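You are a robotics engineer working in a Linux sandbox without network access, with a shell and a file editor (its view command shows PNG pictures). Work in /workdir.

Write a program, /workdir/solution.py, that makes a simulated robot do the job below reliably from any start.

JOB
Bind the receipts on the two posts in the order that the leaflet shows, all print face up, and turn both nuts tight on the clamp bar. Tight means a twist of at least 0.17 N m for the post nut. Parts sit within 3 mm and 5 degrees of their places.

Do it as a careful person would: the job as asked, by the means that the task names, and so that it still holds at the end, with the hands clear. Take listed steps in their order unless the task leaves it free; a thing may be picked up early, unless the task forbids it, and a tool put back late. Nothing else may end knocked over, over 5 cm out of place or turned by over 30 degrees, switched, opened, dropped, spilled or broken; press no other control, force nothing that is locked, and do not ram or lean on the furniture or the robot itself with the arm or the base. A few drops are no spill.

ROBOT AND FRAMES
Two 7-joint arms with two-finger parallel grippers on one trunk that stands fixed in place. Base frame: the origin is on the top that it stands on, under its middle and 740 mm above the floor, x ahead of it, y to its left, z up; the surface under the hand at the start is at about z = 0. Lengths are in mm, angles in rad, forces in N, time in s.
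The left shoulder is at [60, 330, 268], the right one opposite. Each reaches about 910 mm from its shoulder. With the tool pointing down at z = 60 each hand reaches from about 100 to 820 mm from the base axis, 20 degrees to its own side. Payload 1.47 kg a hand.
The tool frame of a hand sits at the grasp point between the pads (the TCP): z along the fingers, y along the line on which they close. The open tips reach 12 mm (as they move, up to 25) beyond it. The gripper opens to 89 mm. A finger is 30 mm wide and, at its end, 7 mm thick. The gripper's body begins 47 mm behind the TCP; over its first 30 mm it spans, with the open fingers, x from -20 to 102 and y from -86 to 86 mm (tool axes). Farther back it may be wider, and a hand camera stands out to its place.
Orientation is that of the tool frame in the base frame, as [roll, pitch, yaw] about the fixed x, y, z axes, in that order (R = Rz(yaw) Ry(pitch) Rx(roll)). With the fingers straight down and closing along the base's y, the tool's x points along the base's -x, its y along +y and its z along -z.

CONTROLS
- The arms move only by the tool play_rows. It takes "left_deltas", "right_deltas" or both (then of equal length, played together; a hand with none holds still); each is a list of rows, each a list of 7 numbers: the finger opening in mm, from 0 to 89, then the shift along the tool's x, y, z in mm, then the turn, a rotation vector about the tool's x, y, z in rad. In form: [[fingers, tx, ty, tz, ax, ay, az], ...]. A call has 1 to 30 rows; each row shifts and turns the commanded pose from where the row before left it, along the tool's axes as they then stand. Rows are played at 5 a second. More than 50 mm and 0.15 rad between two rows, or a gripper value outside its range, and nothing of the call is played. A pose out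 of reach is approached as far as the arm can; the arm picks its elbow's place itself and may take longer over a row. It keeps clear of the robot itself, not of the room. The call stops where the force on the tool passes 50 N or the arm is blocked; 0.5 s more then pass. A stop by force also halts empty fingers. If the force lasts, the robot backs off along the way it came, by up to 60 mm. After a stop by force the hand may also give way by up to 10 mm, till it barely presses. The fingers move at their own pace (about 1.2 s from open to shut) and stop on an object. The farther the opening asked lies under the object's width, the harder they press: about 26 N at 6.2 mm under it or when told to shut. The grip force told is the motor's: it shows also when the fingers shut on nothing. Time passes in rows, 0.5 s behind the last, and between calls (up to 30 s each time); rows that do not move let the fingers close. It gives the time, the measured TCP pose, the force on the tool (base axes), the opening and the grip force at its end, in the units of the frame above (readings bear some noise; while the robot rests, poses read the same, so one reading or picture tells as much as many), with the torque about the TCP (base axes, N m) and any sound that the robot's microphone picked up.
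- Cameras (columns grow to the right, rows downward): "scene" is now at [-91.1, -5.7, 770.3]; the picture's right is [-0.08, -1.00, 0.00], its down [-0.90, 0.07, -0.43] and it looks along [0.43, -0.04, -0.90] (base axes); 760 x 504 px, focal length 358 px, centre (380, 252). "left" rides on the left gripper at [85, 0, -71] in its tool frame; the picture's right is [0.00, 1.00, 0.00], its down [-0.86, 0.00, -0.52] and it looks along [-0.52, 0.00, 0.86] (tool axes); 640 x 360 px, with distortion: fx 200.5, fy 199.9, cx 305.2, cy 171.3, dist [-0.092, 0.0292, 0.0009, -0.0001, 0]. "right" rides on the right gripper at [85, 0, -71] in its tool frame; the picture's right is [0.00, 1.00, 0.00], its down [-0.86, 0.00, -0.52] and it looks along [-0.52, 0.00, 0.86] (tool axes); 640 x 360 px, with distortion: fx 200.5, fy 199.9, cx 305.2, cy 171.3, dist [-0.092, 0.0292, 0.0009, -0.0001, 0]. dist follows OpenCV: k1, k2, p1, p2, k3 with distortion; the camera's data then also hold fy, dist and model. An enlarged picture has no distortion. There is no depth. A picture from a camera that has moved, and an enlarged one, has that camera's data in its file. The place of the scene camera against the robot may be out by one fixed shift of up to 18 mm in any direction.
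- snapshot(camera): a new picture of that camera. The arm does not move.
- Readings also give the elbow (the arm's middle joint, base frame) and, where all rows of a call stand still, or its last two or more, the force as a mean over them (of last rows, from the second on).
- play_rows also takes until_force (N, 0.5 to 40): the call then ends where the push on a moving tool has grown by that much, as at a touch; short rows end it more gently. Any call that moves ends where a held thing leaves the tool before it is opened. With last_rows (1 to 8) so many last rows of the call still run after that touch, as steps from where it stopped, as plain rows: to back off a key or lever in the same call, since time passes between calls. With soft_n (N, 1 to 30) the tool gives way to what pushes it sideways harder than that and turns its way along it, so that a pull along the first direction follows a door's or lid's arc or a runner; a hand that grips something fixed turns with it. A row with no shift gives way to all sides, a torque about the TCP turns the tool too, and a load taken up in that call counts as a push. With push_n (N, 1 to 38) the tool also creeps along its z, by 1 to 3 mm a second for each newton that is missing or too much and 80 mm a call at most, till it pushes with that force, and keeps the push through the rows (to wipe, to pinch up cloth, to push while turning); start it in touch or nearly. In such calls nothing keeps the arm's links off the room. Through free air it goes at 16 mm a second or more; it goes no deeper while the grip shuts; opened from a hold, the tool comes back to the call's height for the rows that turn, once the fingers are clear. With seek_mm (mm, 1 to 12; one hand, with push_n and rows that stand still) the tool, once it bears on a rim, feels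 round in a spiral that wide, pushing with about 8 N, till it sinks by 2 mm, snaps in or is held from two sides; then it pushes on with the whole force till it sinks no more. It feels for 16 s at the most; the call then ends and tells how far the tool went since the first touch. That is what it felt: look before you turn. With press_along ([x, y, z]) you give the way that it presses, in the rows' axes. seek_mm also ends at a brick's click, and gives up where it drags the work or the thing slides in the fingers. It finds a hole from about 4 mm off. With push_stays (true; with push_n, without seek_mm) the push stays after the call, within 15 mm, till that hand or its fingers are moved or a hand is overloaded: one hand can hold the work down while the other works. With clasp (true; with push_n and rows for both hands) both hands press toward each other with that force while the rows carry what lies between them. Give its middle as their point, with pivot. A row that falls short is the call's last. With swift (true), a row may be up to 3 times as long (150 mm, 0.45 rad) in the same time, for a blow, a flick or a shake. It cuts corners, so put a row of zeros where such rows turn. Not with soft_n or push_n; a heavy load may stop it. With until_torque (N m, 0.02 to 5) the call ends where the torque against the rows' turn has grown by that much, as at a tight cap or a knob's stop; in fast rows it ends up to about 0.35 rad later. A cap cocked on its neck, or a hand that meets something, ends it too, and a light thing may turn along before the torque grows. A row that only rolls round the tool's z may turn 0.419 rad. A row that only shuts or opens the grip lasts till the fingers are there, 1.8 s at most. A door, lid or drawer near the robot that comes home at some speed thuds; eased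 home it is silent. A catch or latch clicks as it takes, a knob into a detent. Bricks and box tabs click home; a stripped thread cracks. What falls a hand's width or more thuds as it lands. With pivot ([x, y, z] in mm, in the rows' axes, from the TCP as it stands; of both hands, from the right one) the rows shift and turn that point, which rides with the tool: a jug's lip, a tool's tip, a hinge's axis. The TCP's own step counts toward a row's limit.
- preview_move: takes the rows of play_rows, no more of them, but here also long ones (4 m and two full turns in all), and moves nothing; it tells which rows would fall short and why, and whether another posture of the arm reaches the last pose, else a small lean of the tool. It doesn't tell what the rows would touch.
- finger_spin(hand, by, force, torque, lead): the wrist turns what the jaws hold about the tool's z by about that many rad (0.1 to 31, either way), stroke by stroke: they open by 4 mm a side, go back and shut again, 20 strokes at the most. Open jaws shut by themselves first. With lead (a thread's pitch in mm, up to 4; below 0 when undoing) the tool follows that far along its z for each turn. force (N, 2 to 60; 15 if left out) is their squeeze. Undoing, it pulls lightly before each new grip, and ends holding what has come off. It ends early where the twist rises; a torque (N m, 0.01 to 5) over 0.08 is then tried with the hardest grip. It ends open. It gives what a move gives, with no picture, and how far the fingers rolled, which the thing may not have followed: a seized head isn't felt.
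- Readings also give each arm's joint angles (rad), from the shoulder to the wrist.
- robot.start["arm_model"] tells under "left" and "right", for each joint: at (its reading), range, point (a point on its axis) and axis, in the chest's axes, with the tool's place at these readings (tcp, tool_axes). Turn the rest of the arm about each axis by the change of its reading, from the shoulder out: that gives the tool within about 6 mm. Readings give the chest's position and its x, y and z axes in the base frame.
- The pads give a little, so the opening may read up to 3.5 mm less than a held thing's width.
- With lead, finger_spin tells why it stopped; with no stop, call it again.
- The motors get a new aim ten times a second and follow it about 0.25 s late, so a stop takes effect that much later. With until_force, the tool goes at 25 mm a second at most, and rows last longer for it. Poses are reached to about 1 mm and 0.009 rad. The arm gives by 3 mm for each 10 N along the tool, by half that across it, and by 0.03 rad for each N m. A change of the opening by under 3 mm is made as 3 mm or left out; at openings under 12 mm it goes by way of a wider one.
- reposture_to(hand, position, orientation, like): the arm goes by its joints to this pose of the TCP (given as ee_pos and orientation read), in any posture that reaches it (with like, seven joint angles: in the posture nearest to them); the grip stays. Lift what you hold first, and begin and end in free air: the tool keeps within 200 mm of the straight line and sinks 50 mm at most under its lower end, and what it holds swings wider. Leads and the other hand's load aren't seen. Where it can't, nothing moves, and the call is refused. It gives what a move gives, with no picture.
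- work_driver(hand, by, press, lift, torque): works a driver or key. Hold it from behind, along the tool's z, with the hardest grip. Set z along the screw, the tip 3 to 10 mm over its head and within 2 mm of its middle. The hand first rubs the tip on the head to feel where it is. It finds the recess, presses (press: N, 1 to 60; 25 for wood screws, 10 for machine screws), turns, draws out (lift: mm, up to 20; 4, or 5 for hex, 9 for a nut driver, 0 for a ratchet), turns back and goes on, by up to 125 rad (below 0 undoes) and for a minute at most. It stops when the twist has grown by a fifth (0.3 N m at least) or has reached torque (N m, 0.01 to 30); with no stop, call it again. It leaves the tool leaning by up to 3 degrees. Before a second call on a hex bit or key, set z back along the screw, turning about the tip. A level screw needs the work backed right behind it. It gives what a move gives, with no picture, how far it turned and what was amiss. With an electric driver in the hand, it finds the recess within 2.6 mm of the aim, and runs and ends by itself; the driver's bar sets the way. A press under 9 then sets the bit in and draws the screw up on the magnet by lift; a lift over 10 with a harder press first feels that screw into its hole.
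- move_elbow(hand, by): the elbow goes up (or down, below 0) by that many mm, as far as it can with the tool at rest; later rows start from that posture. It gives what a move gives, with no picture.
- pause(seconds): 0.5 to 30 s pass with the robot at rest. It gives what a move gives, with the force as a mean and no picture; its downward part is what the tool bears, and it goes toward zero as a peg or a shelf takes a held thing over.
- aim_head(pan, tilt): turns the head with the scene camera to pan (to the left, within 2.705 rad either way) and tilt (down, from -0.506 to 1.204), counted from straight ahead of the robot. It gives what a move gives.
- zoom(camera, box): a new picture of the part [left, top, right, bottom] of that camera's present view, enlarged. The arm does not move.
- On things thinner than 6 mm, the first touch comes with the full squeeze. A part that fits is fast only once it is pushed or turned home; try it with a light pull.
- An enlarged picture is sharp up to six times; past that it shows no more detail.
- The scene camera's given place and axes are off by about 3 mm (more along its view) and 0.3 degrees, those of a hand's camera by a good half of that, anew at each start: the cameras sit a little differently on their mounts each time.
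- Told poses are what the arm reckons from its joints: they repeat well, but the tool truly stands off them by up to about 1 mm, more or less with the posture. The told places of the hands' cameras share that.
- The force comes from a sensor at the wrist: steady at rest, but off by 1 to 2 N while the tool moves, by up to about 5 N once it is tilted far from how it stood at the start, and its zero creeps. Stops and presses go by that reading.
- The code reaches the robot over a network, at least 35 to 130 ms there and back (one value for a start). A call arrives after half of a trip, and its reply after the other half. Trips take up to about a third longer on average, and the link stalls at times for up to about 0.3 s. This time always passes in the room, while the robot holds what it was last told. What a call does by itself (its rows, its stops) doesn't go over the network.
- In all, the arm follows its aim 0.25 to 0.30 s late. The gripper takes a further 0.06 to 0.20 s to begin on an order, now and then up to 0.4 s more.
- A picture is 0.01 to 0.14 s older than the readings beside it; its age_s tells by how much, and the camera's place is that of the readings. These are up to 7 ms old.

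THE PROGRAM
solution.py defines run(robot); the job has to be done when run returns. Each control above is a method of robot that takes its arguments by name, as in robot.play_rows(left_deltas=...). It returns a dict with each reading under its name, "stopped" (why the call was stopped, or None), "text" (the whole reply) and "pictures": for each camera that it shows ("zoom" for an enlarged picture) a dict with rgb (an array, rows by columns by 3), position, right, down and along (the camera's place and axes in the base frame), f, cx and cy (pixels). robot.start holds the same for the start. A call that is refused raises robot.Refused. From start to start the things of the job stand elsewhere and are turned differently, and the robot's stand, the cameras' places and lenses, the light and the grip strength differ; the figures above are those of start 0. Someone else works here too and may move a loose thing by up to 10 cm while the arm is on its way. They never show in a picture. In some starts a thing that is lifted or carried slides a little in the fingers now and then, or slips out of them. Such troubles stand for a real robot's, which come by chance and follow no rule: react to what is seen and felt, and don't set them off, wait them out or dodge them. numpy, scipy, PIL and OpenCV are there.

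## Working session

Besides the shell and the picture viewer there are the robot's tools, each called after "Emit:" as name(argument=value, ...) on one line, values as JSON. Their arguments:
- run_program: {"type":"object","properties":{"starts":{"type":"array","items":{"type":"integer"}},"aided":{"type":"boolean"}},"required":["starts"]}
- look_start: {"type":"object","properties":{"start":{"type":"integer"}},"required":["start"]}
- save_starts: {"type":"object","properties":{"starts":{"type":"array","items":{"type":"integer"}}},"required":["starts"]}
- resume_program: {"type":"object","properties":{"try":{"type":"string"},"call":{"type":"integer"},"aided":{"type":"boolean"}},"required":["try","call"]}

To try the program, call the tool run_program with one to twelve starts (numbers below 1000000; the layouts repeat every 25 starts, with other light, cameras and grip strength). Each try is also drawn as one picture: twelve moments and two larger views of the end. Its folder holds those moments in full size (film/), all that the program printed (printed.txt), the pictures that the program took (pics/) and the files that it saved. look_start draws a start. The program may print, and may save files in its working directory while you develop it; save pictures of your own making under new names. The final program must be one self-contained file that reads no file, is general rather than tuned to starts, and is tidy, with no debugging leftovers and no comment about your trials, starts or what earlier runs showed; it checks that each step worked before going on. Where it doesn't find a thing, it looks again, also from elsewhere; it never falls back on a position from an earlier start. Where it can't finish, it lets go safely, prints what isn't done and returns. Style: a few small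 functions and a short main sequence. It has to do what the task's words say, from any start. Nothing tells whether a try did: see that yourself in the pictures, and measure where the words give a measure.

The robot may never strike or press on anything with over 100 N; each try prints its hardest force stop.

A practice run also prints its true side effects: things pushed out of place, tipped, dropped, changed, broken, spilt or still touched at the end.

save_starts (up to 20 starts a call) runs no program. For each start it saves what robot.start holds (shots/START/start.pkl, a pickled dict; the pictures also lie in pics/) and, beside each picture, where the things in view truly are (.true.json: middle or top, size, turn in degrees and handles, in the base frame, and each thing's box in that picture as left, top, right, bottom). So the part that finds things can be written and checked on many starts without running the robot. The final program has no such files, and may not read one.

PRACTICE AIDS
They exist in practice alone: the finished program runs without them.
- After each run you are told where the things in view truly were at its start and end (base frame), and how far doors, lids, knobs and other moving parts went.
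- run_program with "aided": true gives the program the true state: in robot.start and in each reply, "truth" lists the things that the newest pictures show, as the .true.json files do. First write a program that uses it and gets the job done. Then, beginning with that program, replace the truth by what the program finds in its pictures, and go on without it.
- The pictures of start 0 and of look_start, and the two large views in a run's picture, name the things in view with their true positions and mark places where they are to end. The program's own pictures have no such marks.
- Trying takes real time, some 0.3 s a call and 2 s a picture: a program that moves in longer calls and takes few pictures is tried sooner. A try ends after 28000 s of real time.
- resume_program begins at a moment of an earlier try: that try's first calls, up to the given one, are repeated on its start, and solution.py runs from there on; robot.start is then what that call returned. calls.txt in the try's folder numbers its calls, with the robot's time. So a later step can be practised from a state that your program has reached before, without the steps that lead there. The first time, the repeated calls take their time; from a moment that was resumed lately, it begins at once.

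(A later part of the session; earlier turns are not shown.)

Emit:
run_program(starts=[0], aided=true)

```text
start 0: the program ran to its end; ended at 871 s after 620 calls; force stops 1, the hardest at 50 N; side effects: none; picture: runs/044_start0/film.png
truly, at the start (base frame, mm): binder back middle [305.0, -68.0, 44.0], turned 91.0 degrees; receipt wad middle [306.0, 291.0, 6.0], turned -82.0 degrees; tab divider middle [309.0, -259.0, 13.0], turned -88.0 degrees; receipt wad middle [133.0, 201.0, 6.0], turned -93.0 degrees; tab divider middle [479.0, -254.0, 13.0], turned -88.0 degrees; receipt wad middle [443.0, 196.0, 6.0], turned -85.0 degrees; tab divider middle [224.0, -261.0, 13.0], turned -88.0 degrees; receipt wad middle [140.0, -77.0, 6.0], turned -158.0 degrees; tab divider middle [394.0, -256.0, 13.0], turned -88.0 degrees; binder cover middle [449.0, -15.0, 11.0], turned -107.0 degrees; clamp bar middle [377.0, 24.0, 5.0], turned -91.0 degrees; post nut middle [40.0, -223.0, 8.0], turned 110.0 degrees; post nut middle [308.0, 115.0, 8.0], turned 137.0 degrees; divider rest middle [352.0, -250.0, 6.0], turned -88.0 degrees; leaflet middle [632.0, -50.0, 133.0], turned -92.0 degrees; cover rest middle [475.0, -40.0, 6.0], turned -90.0 degrees
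truly, at the end (base frame, mm): binder back middle [294.0, -65.0, 44.0], turned 99.0 degrees; receipt wad middle [323.0, 253.0, 6.0], turned 90.0 degrees; tab divider middle [350.0, -19.0, 1.0], turned 90.0 degrees; receipt wad middle [133.0, 201.0, 6.0], turned -93.0 degrees; tab divider middle [479.0, -254.0, 13.0], turned -88.0 degrees; receipt wad middle [443.0, 196.0, 6.0], turned -85.0 degrees; tab divider middle [224.0, -261.0, 13.0], turned -88.0 degrees; receipt wad middle [142.0, -81.0, 6.0], turned -156.0 degrees; tab divider middle [394.0, -256.0, 13.0], turned -88.0 degrees; binder cover middle [186.0, 51.0, 2.0], turned 90.0 degrees; clamp bar middle [366.0, 91.0, 5.0], turned -131.0 degrees; post nut middle [40.0, -223.0, 8.0], turned 110.0 degrees; post nut middle [316.0, 102.0, 8.0], turned 152.0 degrees; ribbon cassette middle [230.0, 480.0, 16.0], turned -90.0 degrees; thumb nut middle [230.0, 395.0, 8.0], turned -90.0 degrees; print head middle [305.0, 455.0, 6.0], turned -90.0 degrees
RES binder cover [([194.0, 241.0, 9.0], -67.0, 165)]
Setback: the cover had to be put right first
RES binder cover [([238.0, 137.0, 2.0], 90.0, 0)]
RES binder cover [([186.0, 51.0, 2.0], 90.0, 0)]
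RES divider [([460.0, -94.0, 13.0], 14.0, 180), ([479.0, -254.0, 13.0], -88.0, 0), ([224.0, -261.0, 13.0], -88.0, 0), ([394.0, -256.0, 13.0], -88.0, 0)]
Setback: no hand reaches the red divider
Setback: the red divider had to be put right first
Setback: the red divider had to be put right first
Setback: the red divider had to be put right first
Setback: the red divider had to be put right first
RES divider [([403.0, -94.0, 1.0], 90.0, 0), ([479.0, -254.0, 13.0], -88.0, 0), ([224.0, -261.0, 13.0], -88.0, 0), ([394.0, -256.0, 13.0], -88.0, 0)]
RES divider [([350.0, -19.0, 1.0], 90.0, 0), ([479.0, -254.0, 13.0], -88.0, 0), ([224.0, -261.0, 13.0], -88.0, 0), ([394.0, -256.0, 13.0], -88.0, 0)]
RES wad [([347.0, 204.0, 6.0], -90.0, 180), ([133.0, 201.0, 6.0], -93.0, 0), ([443.0, 196.0, 6.0], -85.0, 0), ([142.0, -81.0, 6.0], -156.0, 0)]
Setback: the white wad had to be put right first
RES wad [([363.0, 214.0, 6.0], 90.0, 0), ([133.0, 201.0, 6.0], -93.0, 0), ([443.0, 196.0, 6.0], -85.0, 0), ([142.0, -81.0, 6.0], -156.0, 0)]
RES wad [([323.0, 253.0, 6.0], 90.0, 0), ([133.0, 201.0, 6.0], -93.0, 0), ([443.0, 196.0, 6.0], -85.0, 0), ([142.0, -81.0, 6.0], -156.0, 0)]
end: robot time 871, calls 620, cpu 89
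```

```bash
cd /workdir && ls && wc -l src/*.py && cat src/a_head.py
```

```text
build.py
dev
mont.py
pics
runs
shots
solution.py
src
src_v1
src_v2
src_v3
src_v4
start0
view
  114 src/a_head.py
  290 src/b_see.py
  216 src/c_move.py
  736 src/d_job.py
   71 src/z_debug.py
 1427 total
"""Binds the receipts: wads, dividers, cover and clamp bar go onto the posts, then both nuts are turned tight.

Lengths are in mm, angles in rad. A pose is a 4x4 matrix in the base frame. A part's frame lies in the middle
of its top face, x along its length, y toward its holes, z out of its print.
"""
import contextlib
import itertools
from dataclasses import dataclass, field, replace

import cv2
import numpy as np
from scipy.spatial.transform import Rotation


@dataclass(frozen=True)
class Part:
    name: str
    size: tuple           # length, width, thickness
    colour: tuple         # log red/green, log blue/green and log brightness, each against the wood of the top
    holes: tuple = ()     # x, y, radius
    tab: float = None     # y of a divider's tab
    shade: float = 0.35   # how far the log brightness may stray
    rounding: float = 0   # radius of its edges
    lie: str = "flat"     # or "face down" or "on edge"; the frame is then that of the side which is on top
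    label: tuple = field(default=(), compare=False)   # left, bottom, right, top
    load: tuple = field(default=(), compare=False)    # blocks that stand on it and hide its edges

    @property
    def nut(self):
        return self.name == "nut"

    @property
    def sheet(self):
        return self.size[1] in (55, 57)

    @property
    def thin(self):
        return self.size[2] < 4


def punched(y):
    return (-40, y, 3.25), (40, y, 3.25)


def wad(name, colour):
    return Part(name + " wad", WAD_SIZE, colour, punched(15.5))


def divider(name, colour, tab):
    return Part(name + " divider", (130, 55, 1.5), colour, punched(15.5), tab=tab, shade=0.5)


WAD_SIZE = (130, 55, 12)
NAVY = (-0.37, 0.57, -0.62)
BACK = Part("binder back", (156, 70, 9), NAVY, label=(-66.1, 5.8, 54.1, 25.2), rounding=2.3)
COVER = Part("cover", (134, 57, 3), NAVY, punched(15.5), label=(-38, -21, 38, -1))
BAR = Part("clamp bar", (120, 18, 9), (-0.22, 0.34, 0.35), punched(0), shade=0.7)
BAR_ON_EDGE = replace(BAR, lie="on edge", size=(120, 9, 18), holes=())
NUT = Part("nut", (25, 25, 16), (-0.2, 0.31, -0.85), ((0, 0, 2.85),), shade=0.5)
NUT_ON_EDGE = replace(NUT, lie="on edge", size=(25, 25, 25))
NUT_FACE_DOWN = replace(NUT, lie="face down")
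NUT_RINGS = (12.7, 0), (12.7, -11), (7, -16)      # radius and height of the knurled disc's rims and of the boss's
FINGERTIP = Part("fingertip", (0, 0, 0), NUT.colour)     # a point to be pressed on
FINGERS = Part("fingers", (30, 104, 0), NUT.colour, shade=1)
LEAFLET_ORDER = (
    wad("white", (-0.2, 0.28, 0.5)), divider("red", (0.79, 0.26, -0.31), -20.6),
    wad("yellow", (-0.15, -0.22, 0.36)), divider("green", (-0.93, -0.2, -0.37), -6.9),
    wad("pink", (0.11, 0.38, 0.3)), divider("orange", (0.37, -0.3, 0), 6.9),
    wad("blue", (-0.44, 0.5, 0.3)), divider("purple", (0.2, 0.99, -0.12), 20.6),
    COVER, BAR)
POSTS = np.array([[-46, 15.5, 78], [34, 15.5, 78]])   # their tips, in the frame of the back


def lies(part):
    """The ways in which the part may come to lie, first as it should."""
    if part.sheet:
        return part, replace(part, lie="face down", tab=None, label=())
    return {NUT: (NUT, NUT_ON_EDGE, NUT_FACE_DOWN), BAR: (BAR, BAR_ON_EDGE)}.get(part, (part,))


# ---------------------------------------------------------------- poses

def pose(position=(0, 0, 0), turn=(0, 0, 0)):
    matrix = np.eye(4)
    matrix[:3, :3] = Rotation.from_rotvec(turn).as_matrix()
    matrix[:3, 3] = position
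    return matrix


def level(x, y, z, yaw=0.0):
    return pose((x, y, z), (0, 0, yaw))


def apply(matrix, points):
    return np.asarray(points, float) @ matrix[:3, :3].T + matrix[:3, 3]


def turn_of(matrix):
    return Rotation.from_matrix(matrix[:3, :3]).as_rotvec()


def yaw_of(matrix):
    return np.arctan2(matrix[1, 0], matrix[0, 0])


def tilt_of(matrix):
    return np.arccos(min(1.0, abs(matrix[2, 2])))


def wrap(angle):
    return (angle + np.pi) % (2 * np.pi) - np.pi


inv = np.linalg.inv
```

```bash
cd /workdir && cat src/b_see.py
```

```text
# ---------------------------------------------------------------- seeing

GOOD = 0.5      # share of a part's edges that has to be found
FALLEN = [*itertools.product((5, 20, 40, 60, 80), [(0, 0, 0)]),     # heights and tilts at which a part may land
          *itertools.product((18, 35, 60), [(0.5, 0, 0), (-0.5, 0, 0), (1.1, 0, 0), (-1.1, 0, 0), (0, 0.4, 0), (0, -0.4, 0)])]
TRIED = []  #D


def project(picture, points):
    rays = points - picture["position"]
    depth = np.maximum(rays @ picture["along"], 1.0)
    return np.stack([picture["f"] * (rays @ picture["right"]) / depth + picture["cx"] - 0.5,
                     picture["f"] * (rays @ picture["down"]) / depth + picture["cy"] - 0.5], -1)


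def sample(image, pixels):
    """Colours at these pixels; NaN outside the picture."""
    return cv2.remap(image, pixels.astype(np.float32), None, cv2.INTER_LINEAR, borderValue=(np.nan,) * 3)


def tint(rgb):
    red, green, blue = np.moveaxis(np.log(rgb + 4.0), -1, 0)
    return np.stack([red - green, blue - green, (red + green + blue) / 3], -1)


def wood_tint(picture):
    """The tint of the wooden top, which stands for the camera's colour cast and exposure."""
    tints = tint(picture["rgb"][::3, ::3]).reshape(-1, 3)
    wooden = (np.abs(tints[:, :2] - (0.18, -0.31)) < 0.17).all(1)
    return np.median(tints[wooden], 0) if wooden.sum() > 200 else np.array([0.18, -0.31, 4.45])


def likeness(picture, rgb, part):
    """How well each colour suits the part, from 0 to 1. Vivid colours and black shift most with the light."""
    off = tint(rgb) - picture["wood"] - part.colour
    slack = 0.075 + 0.16 * np.hypot(part.colour[0] + 0.19, part.colour[1] - 0.31) + 0.04 * part.nut
    far = (off[..., 0] ** 2 + off[..., 1] ** 2) / slack ** 2 + ((off[..., 2] + 0.1) / (1.4 * part.shade)) ** 2
    return np.nan_to_num(1 / (1 + (far / 2) ** 2))


def box_corners(left, bottom, right, top):
    return np.array([[left, bottom], [right, bottom], [right, top], [left, top]], float)


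def circle(x, y, radius, count):
    angles = np.arange(count) * 2 * np.pi / count
    return np.c_[x + radius * np.cos(angles), y + radius * np.sin(angles)]


def outline(part, margin=0):
    x, y = np.array(part.size[:2]) / 2 + margin
    if part.nut:
        return circle(0, 0, x, 32)
    corners = box_corners(-x, -y, x, y)
    if part.tab is None:
        return corners
    return np.insert(corners, 2, box_corners(x, part.tab - 6.9, x + 14, part.tab + 6.9), axis=0)


def space_round(part, place, margin):
    """Points that span the part and a margin round it."""
    rim = outline(part, margin)
    return apply(place, np.c_[rim, np.zeros(len(rim))])


def line(start, end, spacing):
    """Rows of point and tangent along a straight edge."""
    start, way = np.array(start, float), np.subtract(end, start)
    length = np.linalg.norm(way)
    count = max(1, int(length / spacing)) if length > 0.5 else 0
    return np.array([[*(start + way * (i + 0.5) / count), *way / length] for i in range(count)]).reshape(-1, 6)


def contour(corners, eye, top=0, foot=0):
    """The edges of a counterclockwise polygon at the height top, but at foot where the eye sees its wall."""
    edges = []
    for start, end in zip(corners, np.roll(corners, -1, 0)):
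        z = foot if (eye[:2] - start) @ (end[1] - start[1], start[0] - end[0]) > 0 else top
        edges.append(line((*start, z), (*end, z), 3.5))
    return np.vstack(edges)


def grazed(edges, eye, radius):
    """Moves edges from the core of a rounded shape out to where the eye's rays graze it."""
    outward = np.cross(edges[:, 3:], eye - edges[:, :3])
    return np.c_[edges[:, :3] + radius * outward / np.linalg.norm(outward, axis=1, keepdims=True), edges[:, 3:]]


def finger_edges():
    """The outline of the wide open fingers as their camera sees it, in the tool frame."""
    spans = np.array([[(15, 52.1, -4), (15, 52.1, 9)], [(13.3, 50, 12.2), (13.3, 47.4, 12.2)],
                      [(8, 44.4, 10.2), (-12, 44.4, 10.2)], [(-14.3, 44.4, 8), (-14.3, 44.4, -20)]])
    return np.vstack([line(*ends, 0.8) for ends in (*spans, *spans[:, ::-1] * (1, -1, 1))])


def nut_edges(part, eye):
    """The outline of a nut that has fallen over, and its hole if the eye sees one. On edge, its boss points along -x."""
    lie = pose((5.5, 0, -12.5), (0, np.pi / 2, 0)) if part == NUT_ON_EDGE else pose((0, 0, -16), (np.pi, 0, 0))
    *rings, top, bottom = (apply(lie, np.c_[circle(0, 0, radius, 32), np.full(32, z)])
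                           for radius, z in (*NUT_RINGS, (2.85, 0), (2.85, -16)))
    points, sight = np.vstack(rings), eye / np.linalg.norm(eye)
    across = np.cross((0, 1, 0.01), sight)
    flat = (points - eye) @ np.c_[across, np.cross(sight, across)] / ((eye - points) @ sight)[:, None]
    hull = cv2.convexHull(1000 * flat.astype(np.float32), returnPoints=False)[:, 0]
    groups = [(0, line(points[a], points[b], 2)) for a, b in zip(hull, np.roll(hull, -1)) if (a < 64) == (b < 64)]
    for hole, facing in ((top, lie[:3, 2]), (bottom, -lie[:3, 2])):
        if facing @ sight > 0.25:
            groups += [(1, line(start, end, 1)) for start, end in zip(hole[::2], np.roll(hole[::2], 1, 0))]
    return groups


def visible_edges(part, eye):
    """The part's edges as the eye sees them: rows of point, tangent and group (0 outline, 1 holes or posts, 2 label)."""
    if part == FINGERS:
        return np.pad(finger_edges(), ((0, 0), (0, 1)))
    if part in (NUT_ON_EDGE, NUT_FACE_DOWN):
        return np.vstack([np.c_[edges, np.full(len(edges), group)] for group, edges in nut_edges(part, eye)])
    thickness, radius = part.size[2], part.rounding
    wall = 0 if part in (BAR, BAR_ON_EDGE, NUT) else thickness      # their walls mirror what lies round them
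    groups = [(0, grazed(contour(outline(part, -radius), eye, -radius, radius - wall), eye, radius))]
    groups += [(1, contour(circle(*hole, 16)[::-1], eye, 0, -thickness * (thickness < 4))) for hole in part.holes]
    if part.label:
        groups.append((2, contour(box_corners(*part.label), eye)))
    if part == BACK:
        threads = [(tip - (0, 0, 15), tip - (0, 0, 2.5)) for tip in POSTS]
        groups += [(1, grazed(line(*ends[::way], 1), eye, 2.5)) for ends in threads for way in (1, -1)]
    return np.vstack([np.c_[edges, np.full(len(edges), group)] for group, edges in groups])


def as_block(part, place):
    """A block is a pose with the low and the high corner of a box."""
    rim = outline(part, 1)
    return place, (*rim.min(0), -part.size[2] - 0.5), (*rim.max(0), 0.3)


def moved(by, blocks):
    return tuple((by @ place, low, high) for place, low, high in blocks)


def hidden(points, eye, blocks):
    """Which points lie behind any of the blocks."""
    mask = np.zeros(len(points), bool)
    for place, low, high in blocks:
        start = apply(inv(place), eye)
        rays = apply(inv(place), points) - start + 1e-9
        crossings = np.sort([(np.array(low) - start) / rays, (np.array(high) - start) / rays], 0)
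        enter, leave = crossings[0].max(1), crossings[1].min(1)
        mask |= (enter < leave) & (enter < 1) & (leave > 0)
    return mask


def edges_in_view(picture, part, place, blocks):
    edges = visible_edges(part, apply(inv(place), picture["position"]))
    points = apply(place, edges[:, :3])
    pixels = project(picture, points)
    framed = ((pixels > 8) & (pixels + 8 < picture["rgb"].shape[1::-1])).all(1)
    return edges[framed & ~hidden(points, picture["position"], [*blocks, *moved(place, part.load)])]


def edge_offsets(picture, part, place, edges, reach):
    """For each edge point: how far off (px) the picture's edge lies, within about reach mm, and how clear it is."""
    rims = np.c_[edges[:, :2], np.where(edges[:, 2] == -WAD_SIZE[2], 0, edges[:, 2])]
    pixels, along, rims = (project(picture, apply(place, p)) for p in (edges[:, :3], edges[:, :3] + edges[:, 3:6], rims))
    along = (along - pixels) / (np.linalg.norm(along - pixels, axis=1, keepdims=True) + 1e-9)
    outward = along[:, ::-1] * (-1, 1)
    span = max(1.5, reach * picture["f"] / np.linalg.norm(place[:3, 3] - picture["position"]))
    steps = np.arange(-int(1.5 * span) - 5, int(1.5 * span) + 5.1, 0.5)
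    across = pixels[:, None] + steps[:, None] * outward[:, None]
    colours = np.mean([sample(picture["smooth"], across + shift * along[:, None]) for shift in (-1, 0, 1)], 0)
    change = np.nan_to_num(np.linalg.norm(colours[:, 8:-4] - colours[:, 4:-8], axis=2))
    steps, to_rim = steps[6:-6], ((rims - pixels) * outward).sum(1, keepdims=True)
    steps = np.where(abs(steps - to_rim) < abs(steps), steps - to_rim, steps)     # a wall shows by its rim or its foot
    own = likeness(picture, colours, part)
    border = np.where(edges[:, 6:] == 0, 0.15 + own[:, 1:-11] * (1.2 - own[:, 11:-1]), 1)
    peaks = (change >= np.roll(change, 1, 1)) & (change >= np.roll(change, -1, 1))
    merit = (peaks * np.sqrt(change) * border * np.exp(-0.5 * (steps / span) ** 2))[:, 1:-1]
    best, rows = merit.argmax(1) + 1, np.arange(len(edges))
    before, at, after = (change[rows, best + i] for i in (-1, 0, 1))
    offsets = steps[rows, best] + 0.25 * (before - after) / np.minimum(before - 2 * at + after, -1e-6)
    return outward, offsets, np.clip((at - 4) / 8, 0, 1) * (merit.max(1) > 0), span


def fit(picture, part, guess, slack, blocks=()):
    """Refines a pose until the part's edges lie on the picture's. slack: how far its height (mm) and tilt may be off.

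    Returns the pose and, for each group of edges in view, the share that was found; the outline comes first.
    """
    place = guess
    prior = np.diag(1 / np.array([30, 30, slack[0], slack[1], slack[1], 0.5]))
    for reach in (7, 5, 3.5, 2.5, 2.5, 1.5, 1.5, 1, 0.7, 0.7):
        edges = edges_in_view(picture, part, place, blocks)
        if len(edges) < 25:
            return place, [0.0]
        outward, offsets, clarity, span = edge_offsets(picture, part, place, edges, reach)
        pixels = project(picture, apply(place, edges[:, :3]))
        slopes = np.stack([((project(picture, apply(place @ pose(d[:3], d[3:]), edges[:, :3])) - pixels)
                            * outward).sum(1) for d in np.eye(6) * 1e-3], 1) * 1e3
        drift = inv(guess) @ place
        drift, step = np.r_[drift[:3, 3], turn_of(drift)], np.zeros(6)
        for scale in (span, span / 2, span / 3, span / 4):
            weights = clarity / (1 + ((offsets - slopes @ step) / scale) ** 2) ** 2 / scale ** 2 / 4
            step = np.linalg.solve(slopes.T * weights @ slopes + prior ** 2,
                                   slopes.T @ (weights * offsets) - prior ** 2 @ drift)
        place = place @ pose(step[:3], step[3:])
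    found = clarity * (np.abs(offsets - slopes @ step) < 0.7 * span)
    return place, [found[edges[:, 6] == group].mean() for group in np.unique(edges[:, 6])]


def patches(picture, part, plane, extent, count):
    """Poses in the plane, within extent (x, y) of its origin, of the patches most like the part in colour and shape."""
    cell = 2.0
    length, width, thickness = part.size
    xs, ys = (np.arange(-half - length / 2, half + length / 2, cell) for half in extent)
    grid = np.stack([*np.meshgrid(xs, ys), np.full((len(ys), len(xs)), -thickness / 2)], -1)
    like = likeness(picture, sample(picture["smooth"], project(picture, apply(plane, grid))), part).astype(np.float32)
    u, v = np.meshgrid(*[np.arange(-int(length / 3) - 4, int(length / 3) + 5) * cell] * 2)
    angles = [0] if part.nut else np.radians(np.arange(-88, 90, 4))
    scores = []
    for angle in angles:
        x, y = u * np.cos(angle) + v * np.sin(angle), v * np.cos(angle) - u * np.sin(angle)
        out = np.hypot(x, y) - length / 2 if part.nut else np.maximum(abs(x) - length / 2, abs(y) - width / 2)
        rim, ring = (out < 0) & (out > -14), (out > 2) & (out < 10)
        scores.append(cv2.filter2D(like, -1, rim / rim.sum() - 0.8 * ring / ring.sum(), borderType=cv2.BORDER_CONSTANT))
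    score, turn = np.max(scores, 0), np.argmax(scores, 0)
    for _ in range(count):
        at = np.unravel_index(score.argmax(), score.shape)
        if score[at] < 0.25:
            return
        yield plane @ level(*grid[at][:2], 0, angles[turn[at]])
        score[np.linalg.norm(grid - grid[at], axis=2) < max(width / 2, 25)] = 0


def coloured(picture, part, place, blocks):
    """Whether the rim of the part's top has its colour, as far as it is in view."""
    corners = outline(replace(part, tab=None), -3)
    points = apply(place, contour(corners, np.zeros(3))[:, :3])
    points = points[~hidden(points, picture["position"], [*blocks, *moved(place, part.load)])]
    return len(points) > 0 and likeness(picture, sample(picture["smooth"], project(picture, points[None])), part).mean() > 0.25


def along_ray(picture, place, z):
    """The pose at this height that lies behind the same pixel."""
    ray = picture["position"] - place[:3, 3]
    return pose(ray * (z - place[2, 3]) / ray[2]) @ place


def printed(picture, place, blocks):
    """Whether a sheet shows print: marks away from its edges and holes that are darker or lighter than the rest."""
    points = apply(place, np.stack(np.meshgrid(np.arange(-55, 55, 0.5), np.arange(-23, 9, 0.5), 0), -1)[:, :, 0])
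    light = np.nan_to_num(tint(sample(picture["smooth"], project(picture, points)))[..., 2]).astype(np.float32)
    seen = (light > 0) & ~hidden(points.reshape(-1, 3), picture["position"], blocks).reshape(light.shape)
    marks = np.maximum(*(cv2.morphologyEx(light, kind, np.ones((9, 9))) for kind in (cv2.MORPH_TOPHAT, cv2.MORPH_BLACKHAT)))
    return (seen & (marks > 0.25)).sum() > 0.03 * seen.sum()


def detect(picture, part, plane, extent, blocks, fallen=False):
    """How well the part is seen at or near the plane's origin, and its pose. A freer fit has to be clearly better."""
    slacks = ((0.3, 0.003), (10, 0.003)) if part.nut else ((10, 0.003), (10, 0.15))
    count = 12 if part == NUT_ON_EDGE else 2 if part.sheet or part == BACK else 1
    guesses = [patch @ level(0, 0, 0, 2 * np.pi * i / count)
               for patch in patches(picture, part, plane, extent, 2) for i in range(count)] + [plane]
    if fallen:
        part, slacks = replace(part, label=()), slacks[1:]
        guesses = [along_ray(picture, guess, z) @ pose(turn=tilt) for guess in guesses for z, tilt in FALLEN
                   if not (part.nut and any(tilt))]
    best = GOOD, None
    for guess, (rank, slack) in itertools.product(guesses, enumerate(slacks)):
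        place, shares = fit(picture, part, guess, slack, blocks)
        TRIED.append((min(shares), place))  #D
        quality = min(shares) - 0.08 * rank - 0.1 * fallen
        another = part.nut and abs(place[2, 3] - guess[2, 3]) > 30
        if quality > best[0] and not another and coloured(picture, part, place, blocks):
            if not part.sheet or printed(picture, place, [*blocks, *moved(place, part.load)]) == (part.lie == "flat"):
                best = quality, place
    return best


def develop(picture, wood):
    return dict(picture, wood=wood, smooth=cv2.GaussianBlur(picture["rgb"].astype(np.float32), (0, 0), 0.7))


def box_round(lens, points):
    """The box, in a camera's whole picture, that takes in these points."""
    flat = (project(lens, points) - (lens["cx"], lens["cy"])) / lens["f"]
    square, (k1, k2, *_) = np.minimum((flat ** 2).sum(1, keepdims=True), 3), lens.get("dist", (0, 0))
    pixels = flat * (1 + k1 * square + k2 * square ** 2) * lens["f"] + (lens["cx"], lens["cy"])
    size = np.array(lens["rgb"].shape[1::-1])
    return np.r_[np.clip(pixels.min(0) - 8, 0, size - 60), np.clip(pixels.max(0) + 8, 60, size)].astype(int).tolist()
```

```bash
cd /workdir && cat src/c_move.py
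```

```text
# ---------------------------------------------------------------- moving

DOWN = pose(turn=(np.pi, 0, 0))     # turns a level frame into a tool frame with the fingers down
PARKED = [-0.3, -0.96, -0.39, 2.5, -0.32, 1.56, -0.53]
ERR = []  #D
TRAVEL = 150                        # height of the TCP at which a held part clears the posts and the cartons


class Setback(Exception):
    """A step did not work out; it may when it is begun anew."""


class NotFound(Setback):
    pass


class OutOfReach(Setback):
    pass


class NoGrip(Setback):
    pass


def fingertip(opening):
    """How far the fingertips reach beyond the TCP."""
    return np.interp(opening, [0, 25, 40, 55, 62, 70, 89], [24.8, 25.2, 24, 22, 20.7, 18.7, 12.2])


def raised(place, by):
    return level(0, 0, by) @ place


def at_height(place, z):
    return raised(place, z - place[2, 3])


def drawn_back(tool, by):
    return tool @ pose((0, 0, -by))


def hover(tool):
    """The pose at the travelling height from which the tool comes in to this one."""
    return at_height(drawn_back(tool, min(150, (TRAVEL - tool[2, 3]) / max(0.1, -tool[2, 2]))), TRAVEL)


def rows_along(start, goals, opening, step, turn_step):
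    rows = []
    for goal in goals:
        shift, turn = goal[:3, 3] - start[:3, 3], turn_of(inv(start) @ goal)
        count = int(max(np.linalg.norm(shift) / step, np.linalg.norm(turn) / turn_step)) + 1
        for i in range(count):
            axes = (start @ pose(turn=turn * i / count))[:3, :3]
            rows.append([float(value) for value in (opening, *shift @ axes / count, *turn / count)])
        start = goal
    return rows


class Arm:
    """One arm with its camera. tool is its measured pose, aim the commanded one, from which the rows go on."""

    def __init__(self, robot, name):
        self.robot, self.name, self.side = robot, name, 1 if name == "left" else -1
        self.base = np.array([60, 330 * self.side])
        self.opening, self.parked, self.stretched = 89, False, False
        self.read(robot.start)
        self.aim = self.tool
        self.lens, self.lens_tool = robot.start["pictures"][name], self.tool
        self.eye, self.wood = apply(inv(self.tool), self.lens["position"]), wood_tint(self.lens)

    def read(self, reply):
        turn = Rotation.from_euler("xyz", reply[self.name + "_orientation"]).as_rotvec()
        self.tool = pose(reply[self.name + "_ee_pos"], turn)
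        self.width, self.torque = reply[self.name + "_grip_width"], reply[self.name + "_wrist_torque"][2]
        self.wrist = -self.side * reply[self.name + "_joint angles"][6]     # grows as the tool rolls clockwise

    def play(self, rows, **limits):
        """Tells whether the rows were played to their end."""
        reply = self.robot.play_rows(**{self.name + "_deltas": rows}, **limits)
        self.read(reply)
        self.stretched = "out of reach" in reply["text"]
        done = not reply["stopped"] and not self.stretched
        tell(self, reply, done)  #D
        if not done or "push_n" in limits:
            self.aim = self.tool
        return done

    def rest(self, count=1):
        return [[self.opening] + [0] * 6] * count

    def move(self, *goals, step=45, **limits):
        """Moves straight from goal to goal. Tells whether it got to the last."""
        rows = rows_along(self.aim, goals, self.opening, step, 0.14) + self.rest()
        self.aim, self.parked = goals[-1], False
        return all(self.play(rows[first:first + 30], **limits) for first in range(0, len(rows), 30))

    def sink(self, goal):
        """Goes straight down until it touches. The first legs are short, and each makes up for the play in the joints."""
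        top, trim = self.aim[2, 3], np.zeros(2)
        for z in [*np.arange(top - 4, max(top - 38, goal[2, 3] + 2), -4), goal[2, 3]]:
            trim += 0.6 * (self.aim[:2, 3] - trim - self.tool[:2, 3])
            touched = not self.move(level(*trim, 0) @ at_height(goal, z), step=5, until_force=4)
            ERR.append(np.linalg.norm(self.tool[:2, 3] - goal[:2, 3]))  #D
            if touched:
                break
        note("sink", np.array(ERR)); del ERR[:]  #D

    def roll(self, by, **limits):
        count = int(abs(by) / 0.4) + 1
        self.aim = self.aim @ pose(turn=(0, 0, by))
        return self.play([[self.opening, 0, 0, 0, 0, 0, by / count]] * count + self.rest(2), **limits)

    def grip(self, opening):
        self.opening = float(min(opening, 89))
        self.play(self.rest())

    def holds(self, part):
        return abs(self.width - part.size[1]) < 2.5

    def lift(self):
        if self.aim[2, 3] < TRAVEL - 1:
            self.move(at_height(self.aim, TRAVEL), step=25)

    def park(self):
        """Swings the arm out of the way of the other one and of the head's view."""
        if not self.parked:
            goal = level(200, 520 * self.side, 300) @ DOWN
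            self.lift()
            self.move(*self.route(self.aim, goal))
            with contextlib.suppress(self.robot.Refused):
                self.read(self.robot.reposture_to(hand=self.name, position=goal[:3, 3].tolist(),
                                                  orientation=[np.pi, 0, 0], like=PARKED))
                self.aim = goal
            self.parked = True

    def bearing(self, place):
        x, y = place[:2, 3] - self.base
        return np.arctan2(y, x)

    def twist(self, place):
        """How far the wrist is wound at this tool pose."""
        return wrap(yaw_of(place) - self.bearing(place))

    def route(self, start, goal):
        """Waypoints that keep off the arm's own base and turn the wrist the way it is free to."""
        yaws = [self.bearing(end) + self.twist(end) for end in (start, goal)]
        leans = [turn_of(level(0, 0, 0, -yaw) @ end @ DOWN) for yaw, end in zip(yaws, (start, goal))]
        nearest = min(300, *(np.linalg.norm(end[:2, 3] - self.base) + 40 for end in (start, goal)))
        points = []
        for share in (0.25, 0.5, 0.75):
            position, yaw, lean = (a + (b - a) * share for a, b in ((start[:3, 3], goal[:3, 3]), yaws, leans))
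            out = position[:2] - self.base
            out *= max(1, nearest / np.linalg.norm(out))
            points.append(level(*(self.base + out), position[2], yaw) @ pose(turn=lean) @ DOWN)
        return points + [goal]

    def plan(self, path):
        """Long rows that travel to the path's first pose and go on along it."""
        return rows_along(self.aim, self.route(self.aim, path[0]) + path[1:], self.opening, 1000, 4)

    def reaches(self, path):
        return reach_together({self: path})

    def travel(self, goal):
        if not self.move(*self.route(self.aim, goal)):
            raise Setback("the %s hand was stopped on its way" % self.name)
        off = inv(goal) @ self.tool
        if np.linalg.norm(off[:3, 3]) > 1.5 or np.linalg.norm(turn_of(off)) > 0.012:
            note("resync", off)  #D
            self.aim = self.tool

    def look(self, points):
        """An enlarged picture of the space round these points."""
        box = box_round(self.lens, apply(self.lens_tool @ inv(self.tool), points))
        picture = self.robot.zoom(camera=self.name, box=box)["pictures"]["zoom"]
        return develop(dict(picture, position=apply(self.tool, self.eye)), self.wood)

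    def blocks(self):
        """The gripper, as boxes that hide things from its camera."""
        half, tip = self.width / 2, fingertip(self.width)
        boxes = [((-45, -65, -200), (45, 65, -46))]
        for side in (-1, 1):
            for x, outer, low in ((16, half + 12, tip + 1), (19, half + 44, tip - 36)):
                boxes.append(((-x, min(side * half, side * outer), -50), (x, max(side * half, side * outer), low)))
        return [(self.tool, low, high) for low, high in boxes]


def reach_together(paths):
    """Whether these hands, one after the other, can each follow its path."""
    plans, deltas = {arm: arm.plan(path) for arm, path in paths.items()}, {}
    for arm in plans:
        deltas[arm.name + "_deltas"] = [row for mover, rows in plans.items()
                                        for row in (rows if mover is arm else arm.rest(len(rows)))]
    try:
        text = arm.robot.preview_move(**deltas)["text"]
    except arm.robot.Refused as refusal:
        text = str(refusal)
    return "every row is in reach" in text


class Head:
    """The scene camera, aimed at the middle of the top."""

    def __init__(self, robot):
        self.robot = robot
        robot.aim_head(pan=-0.15, tilt=1.15)
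        self.lens = robot.snapshot(camera="scene")["pictures"]["scene"]
        self.wood = wood_tint(self.lens)

    def look(self, points):
        return develop(self.robot.zoom(camera="scene", box=box_round(self.lens, points))["pictures"]["zoom"], self.wood)

    def blocks(self):
        return []
```

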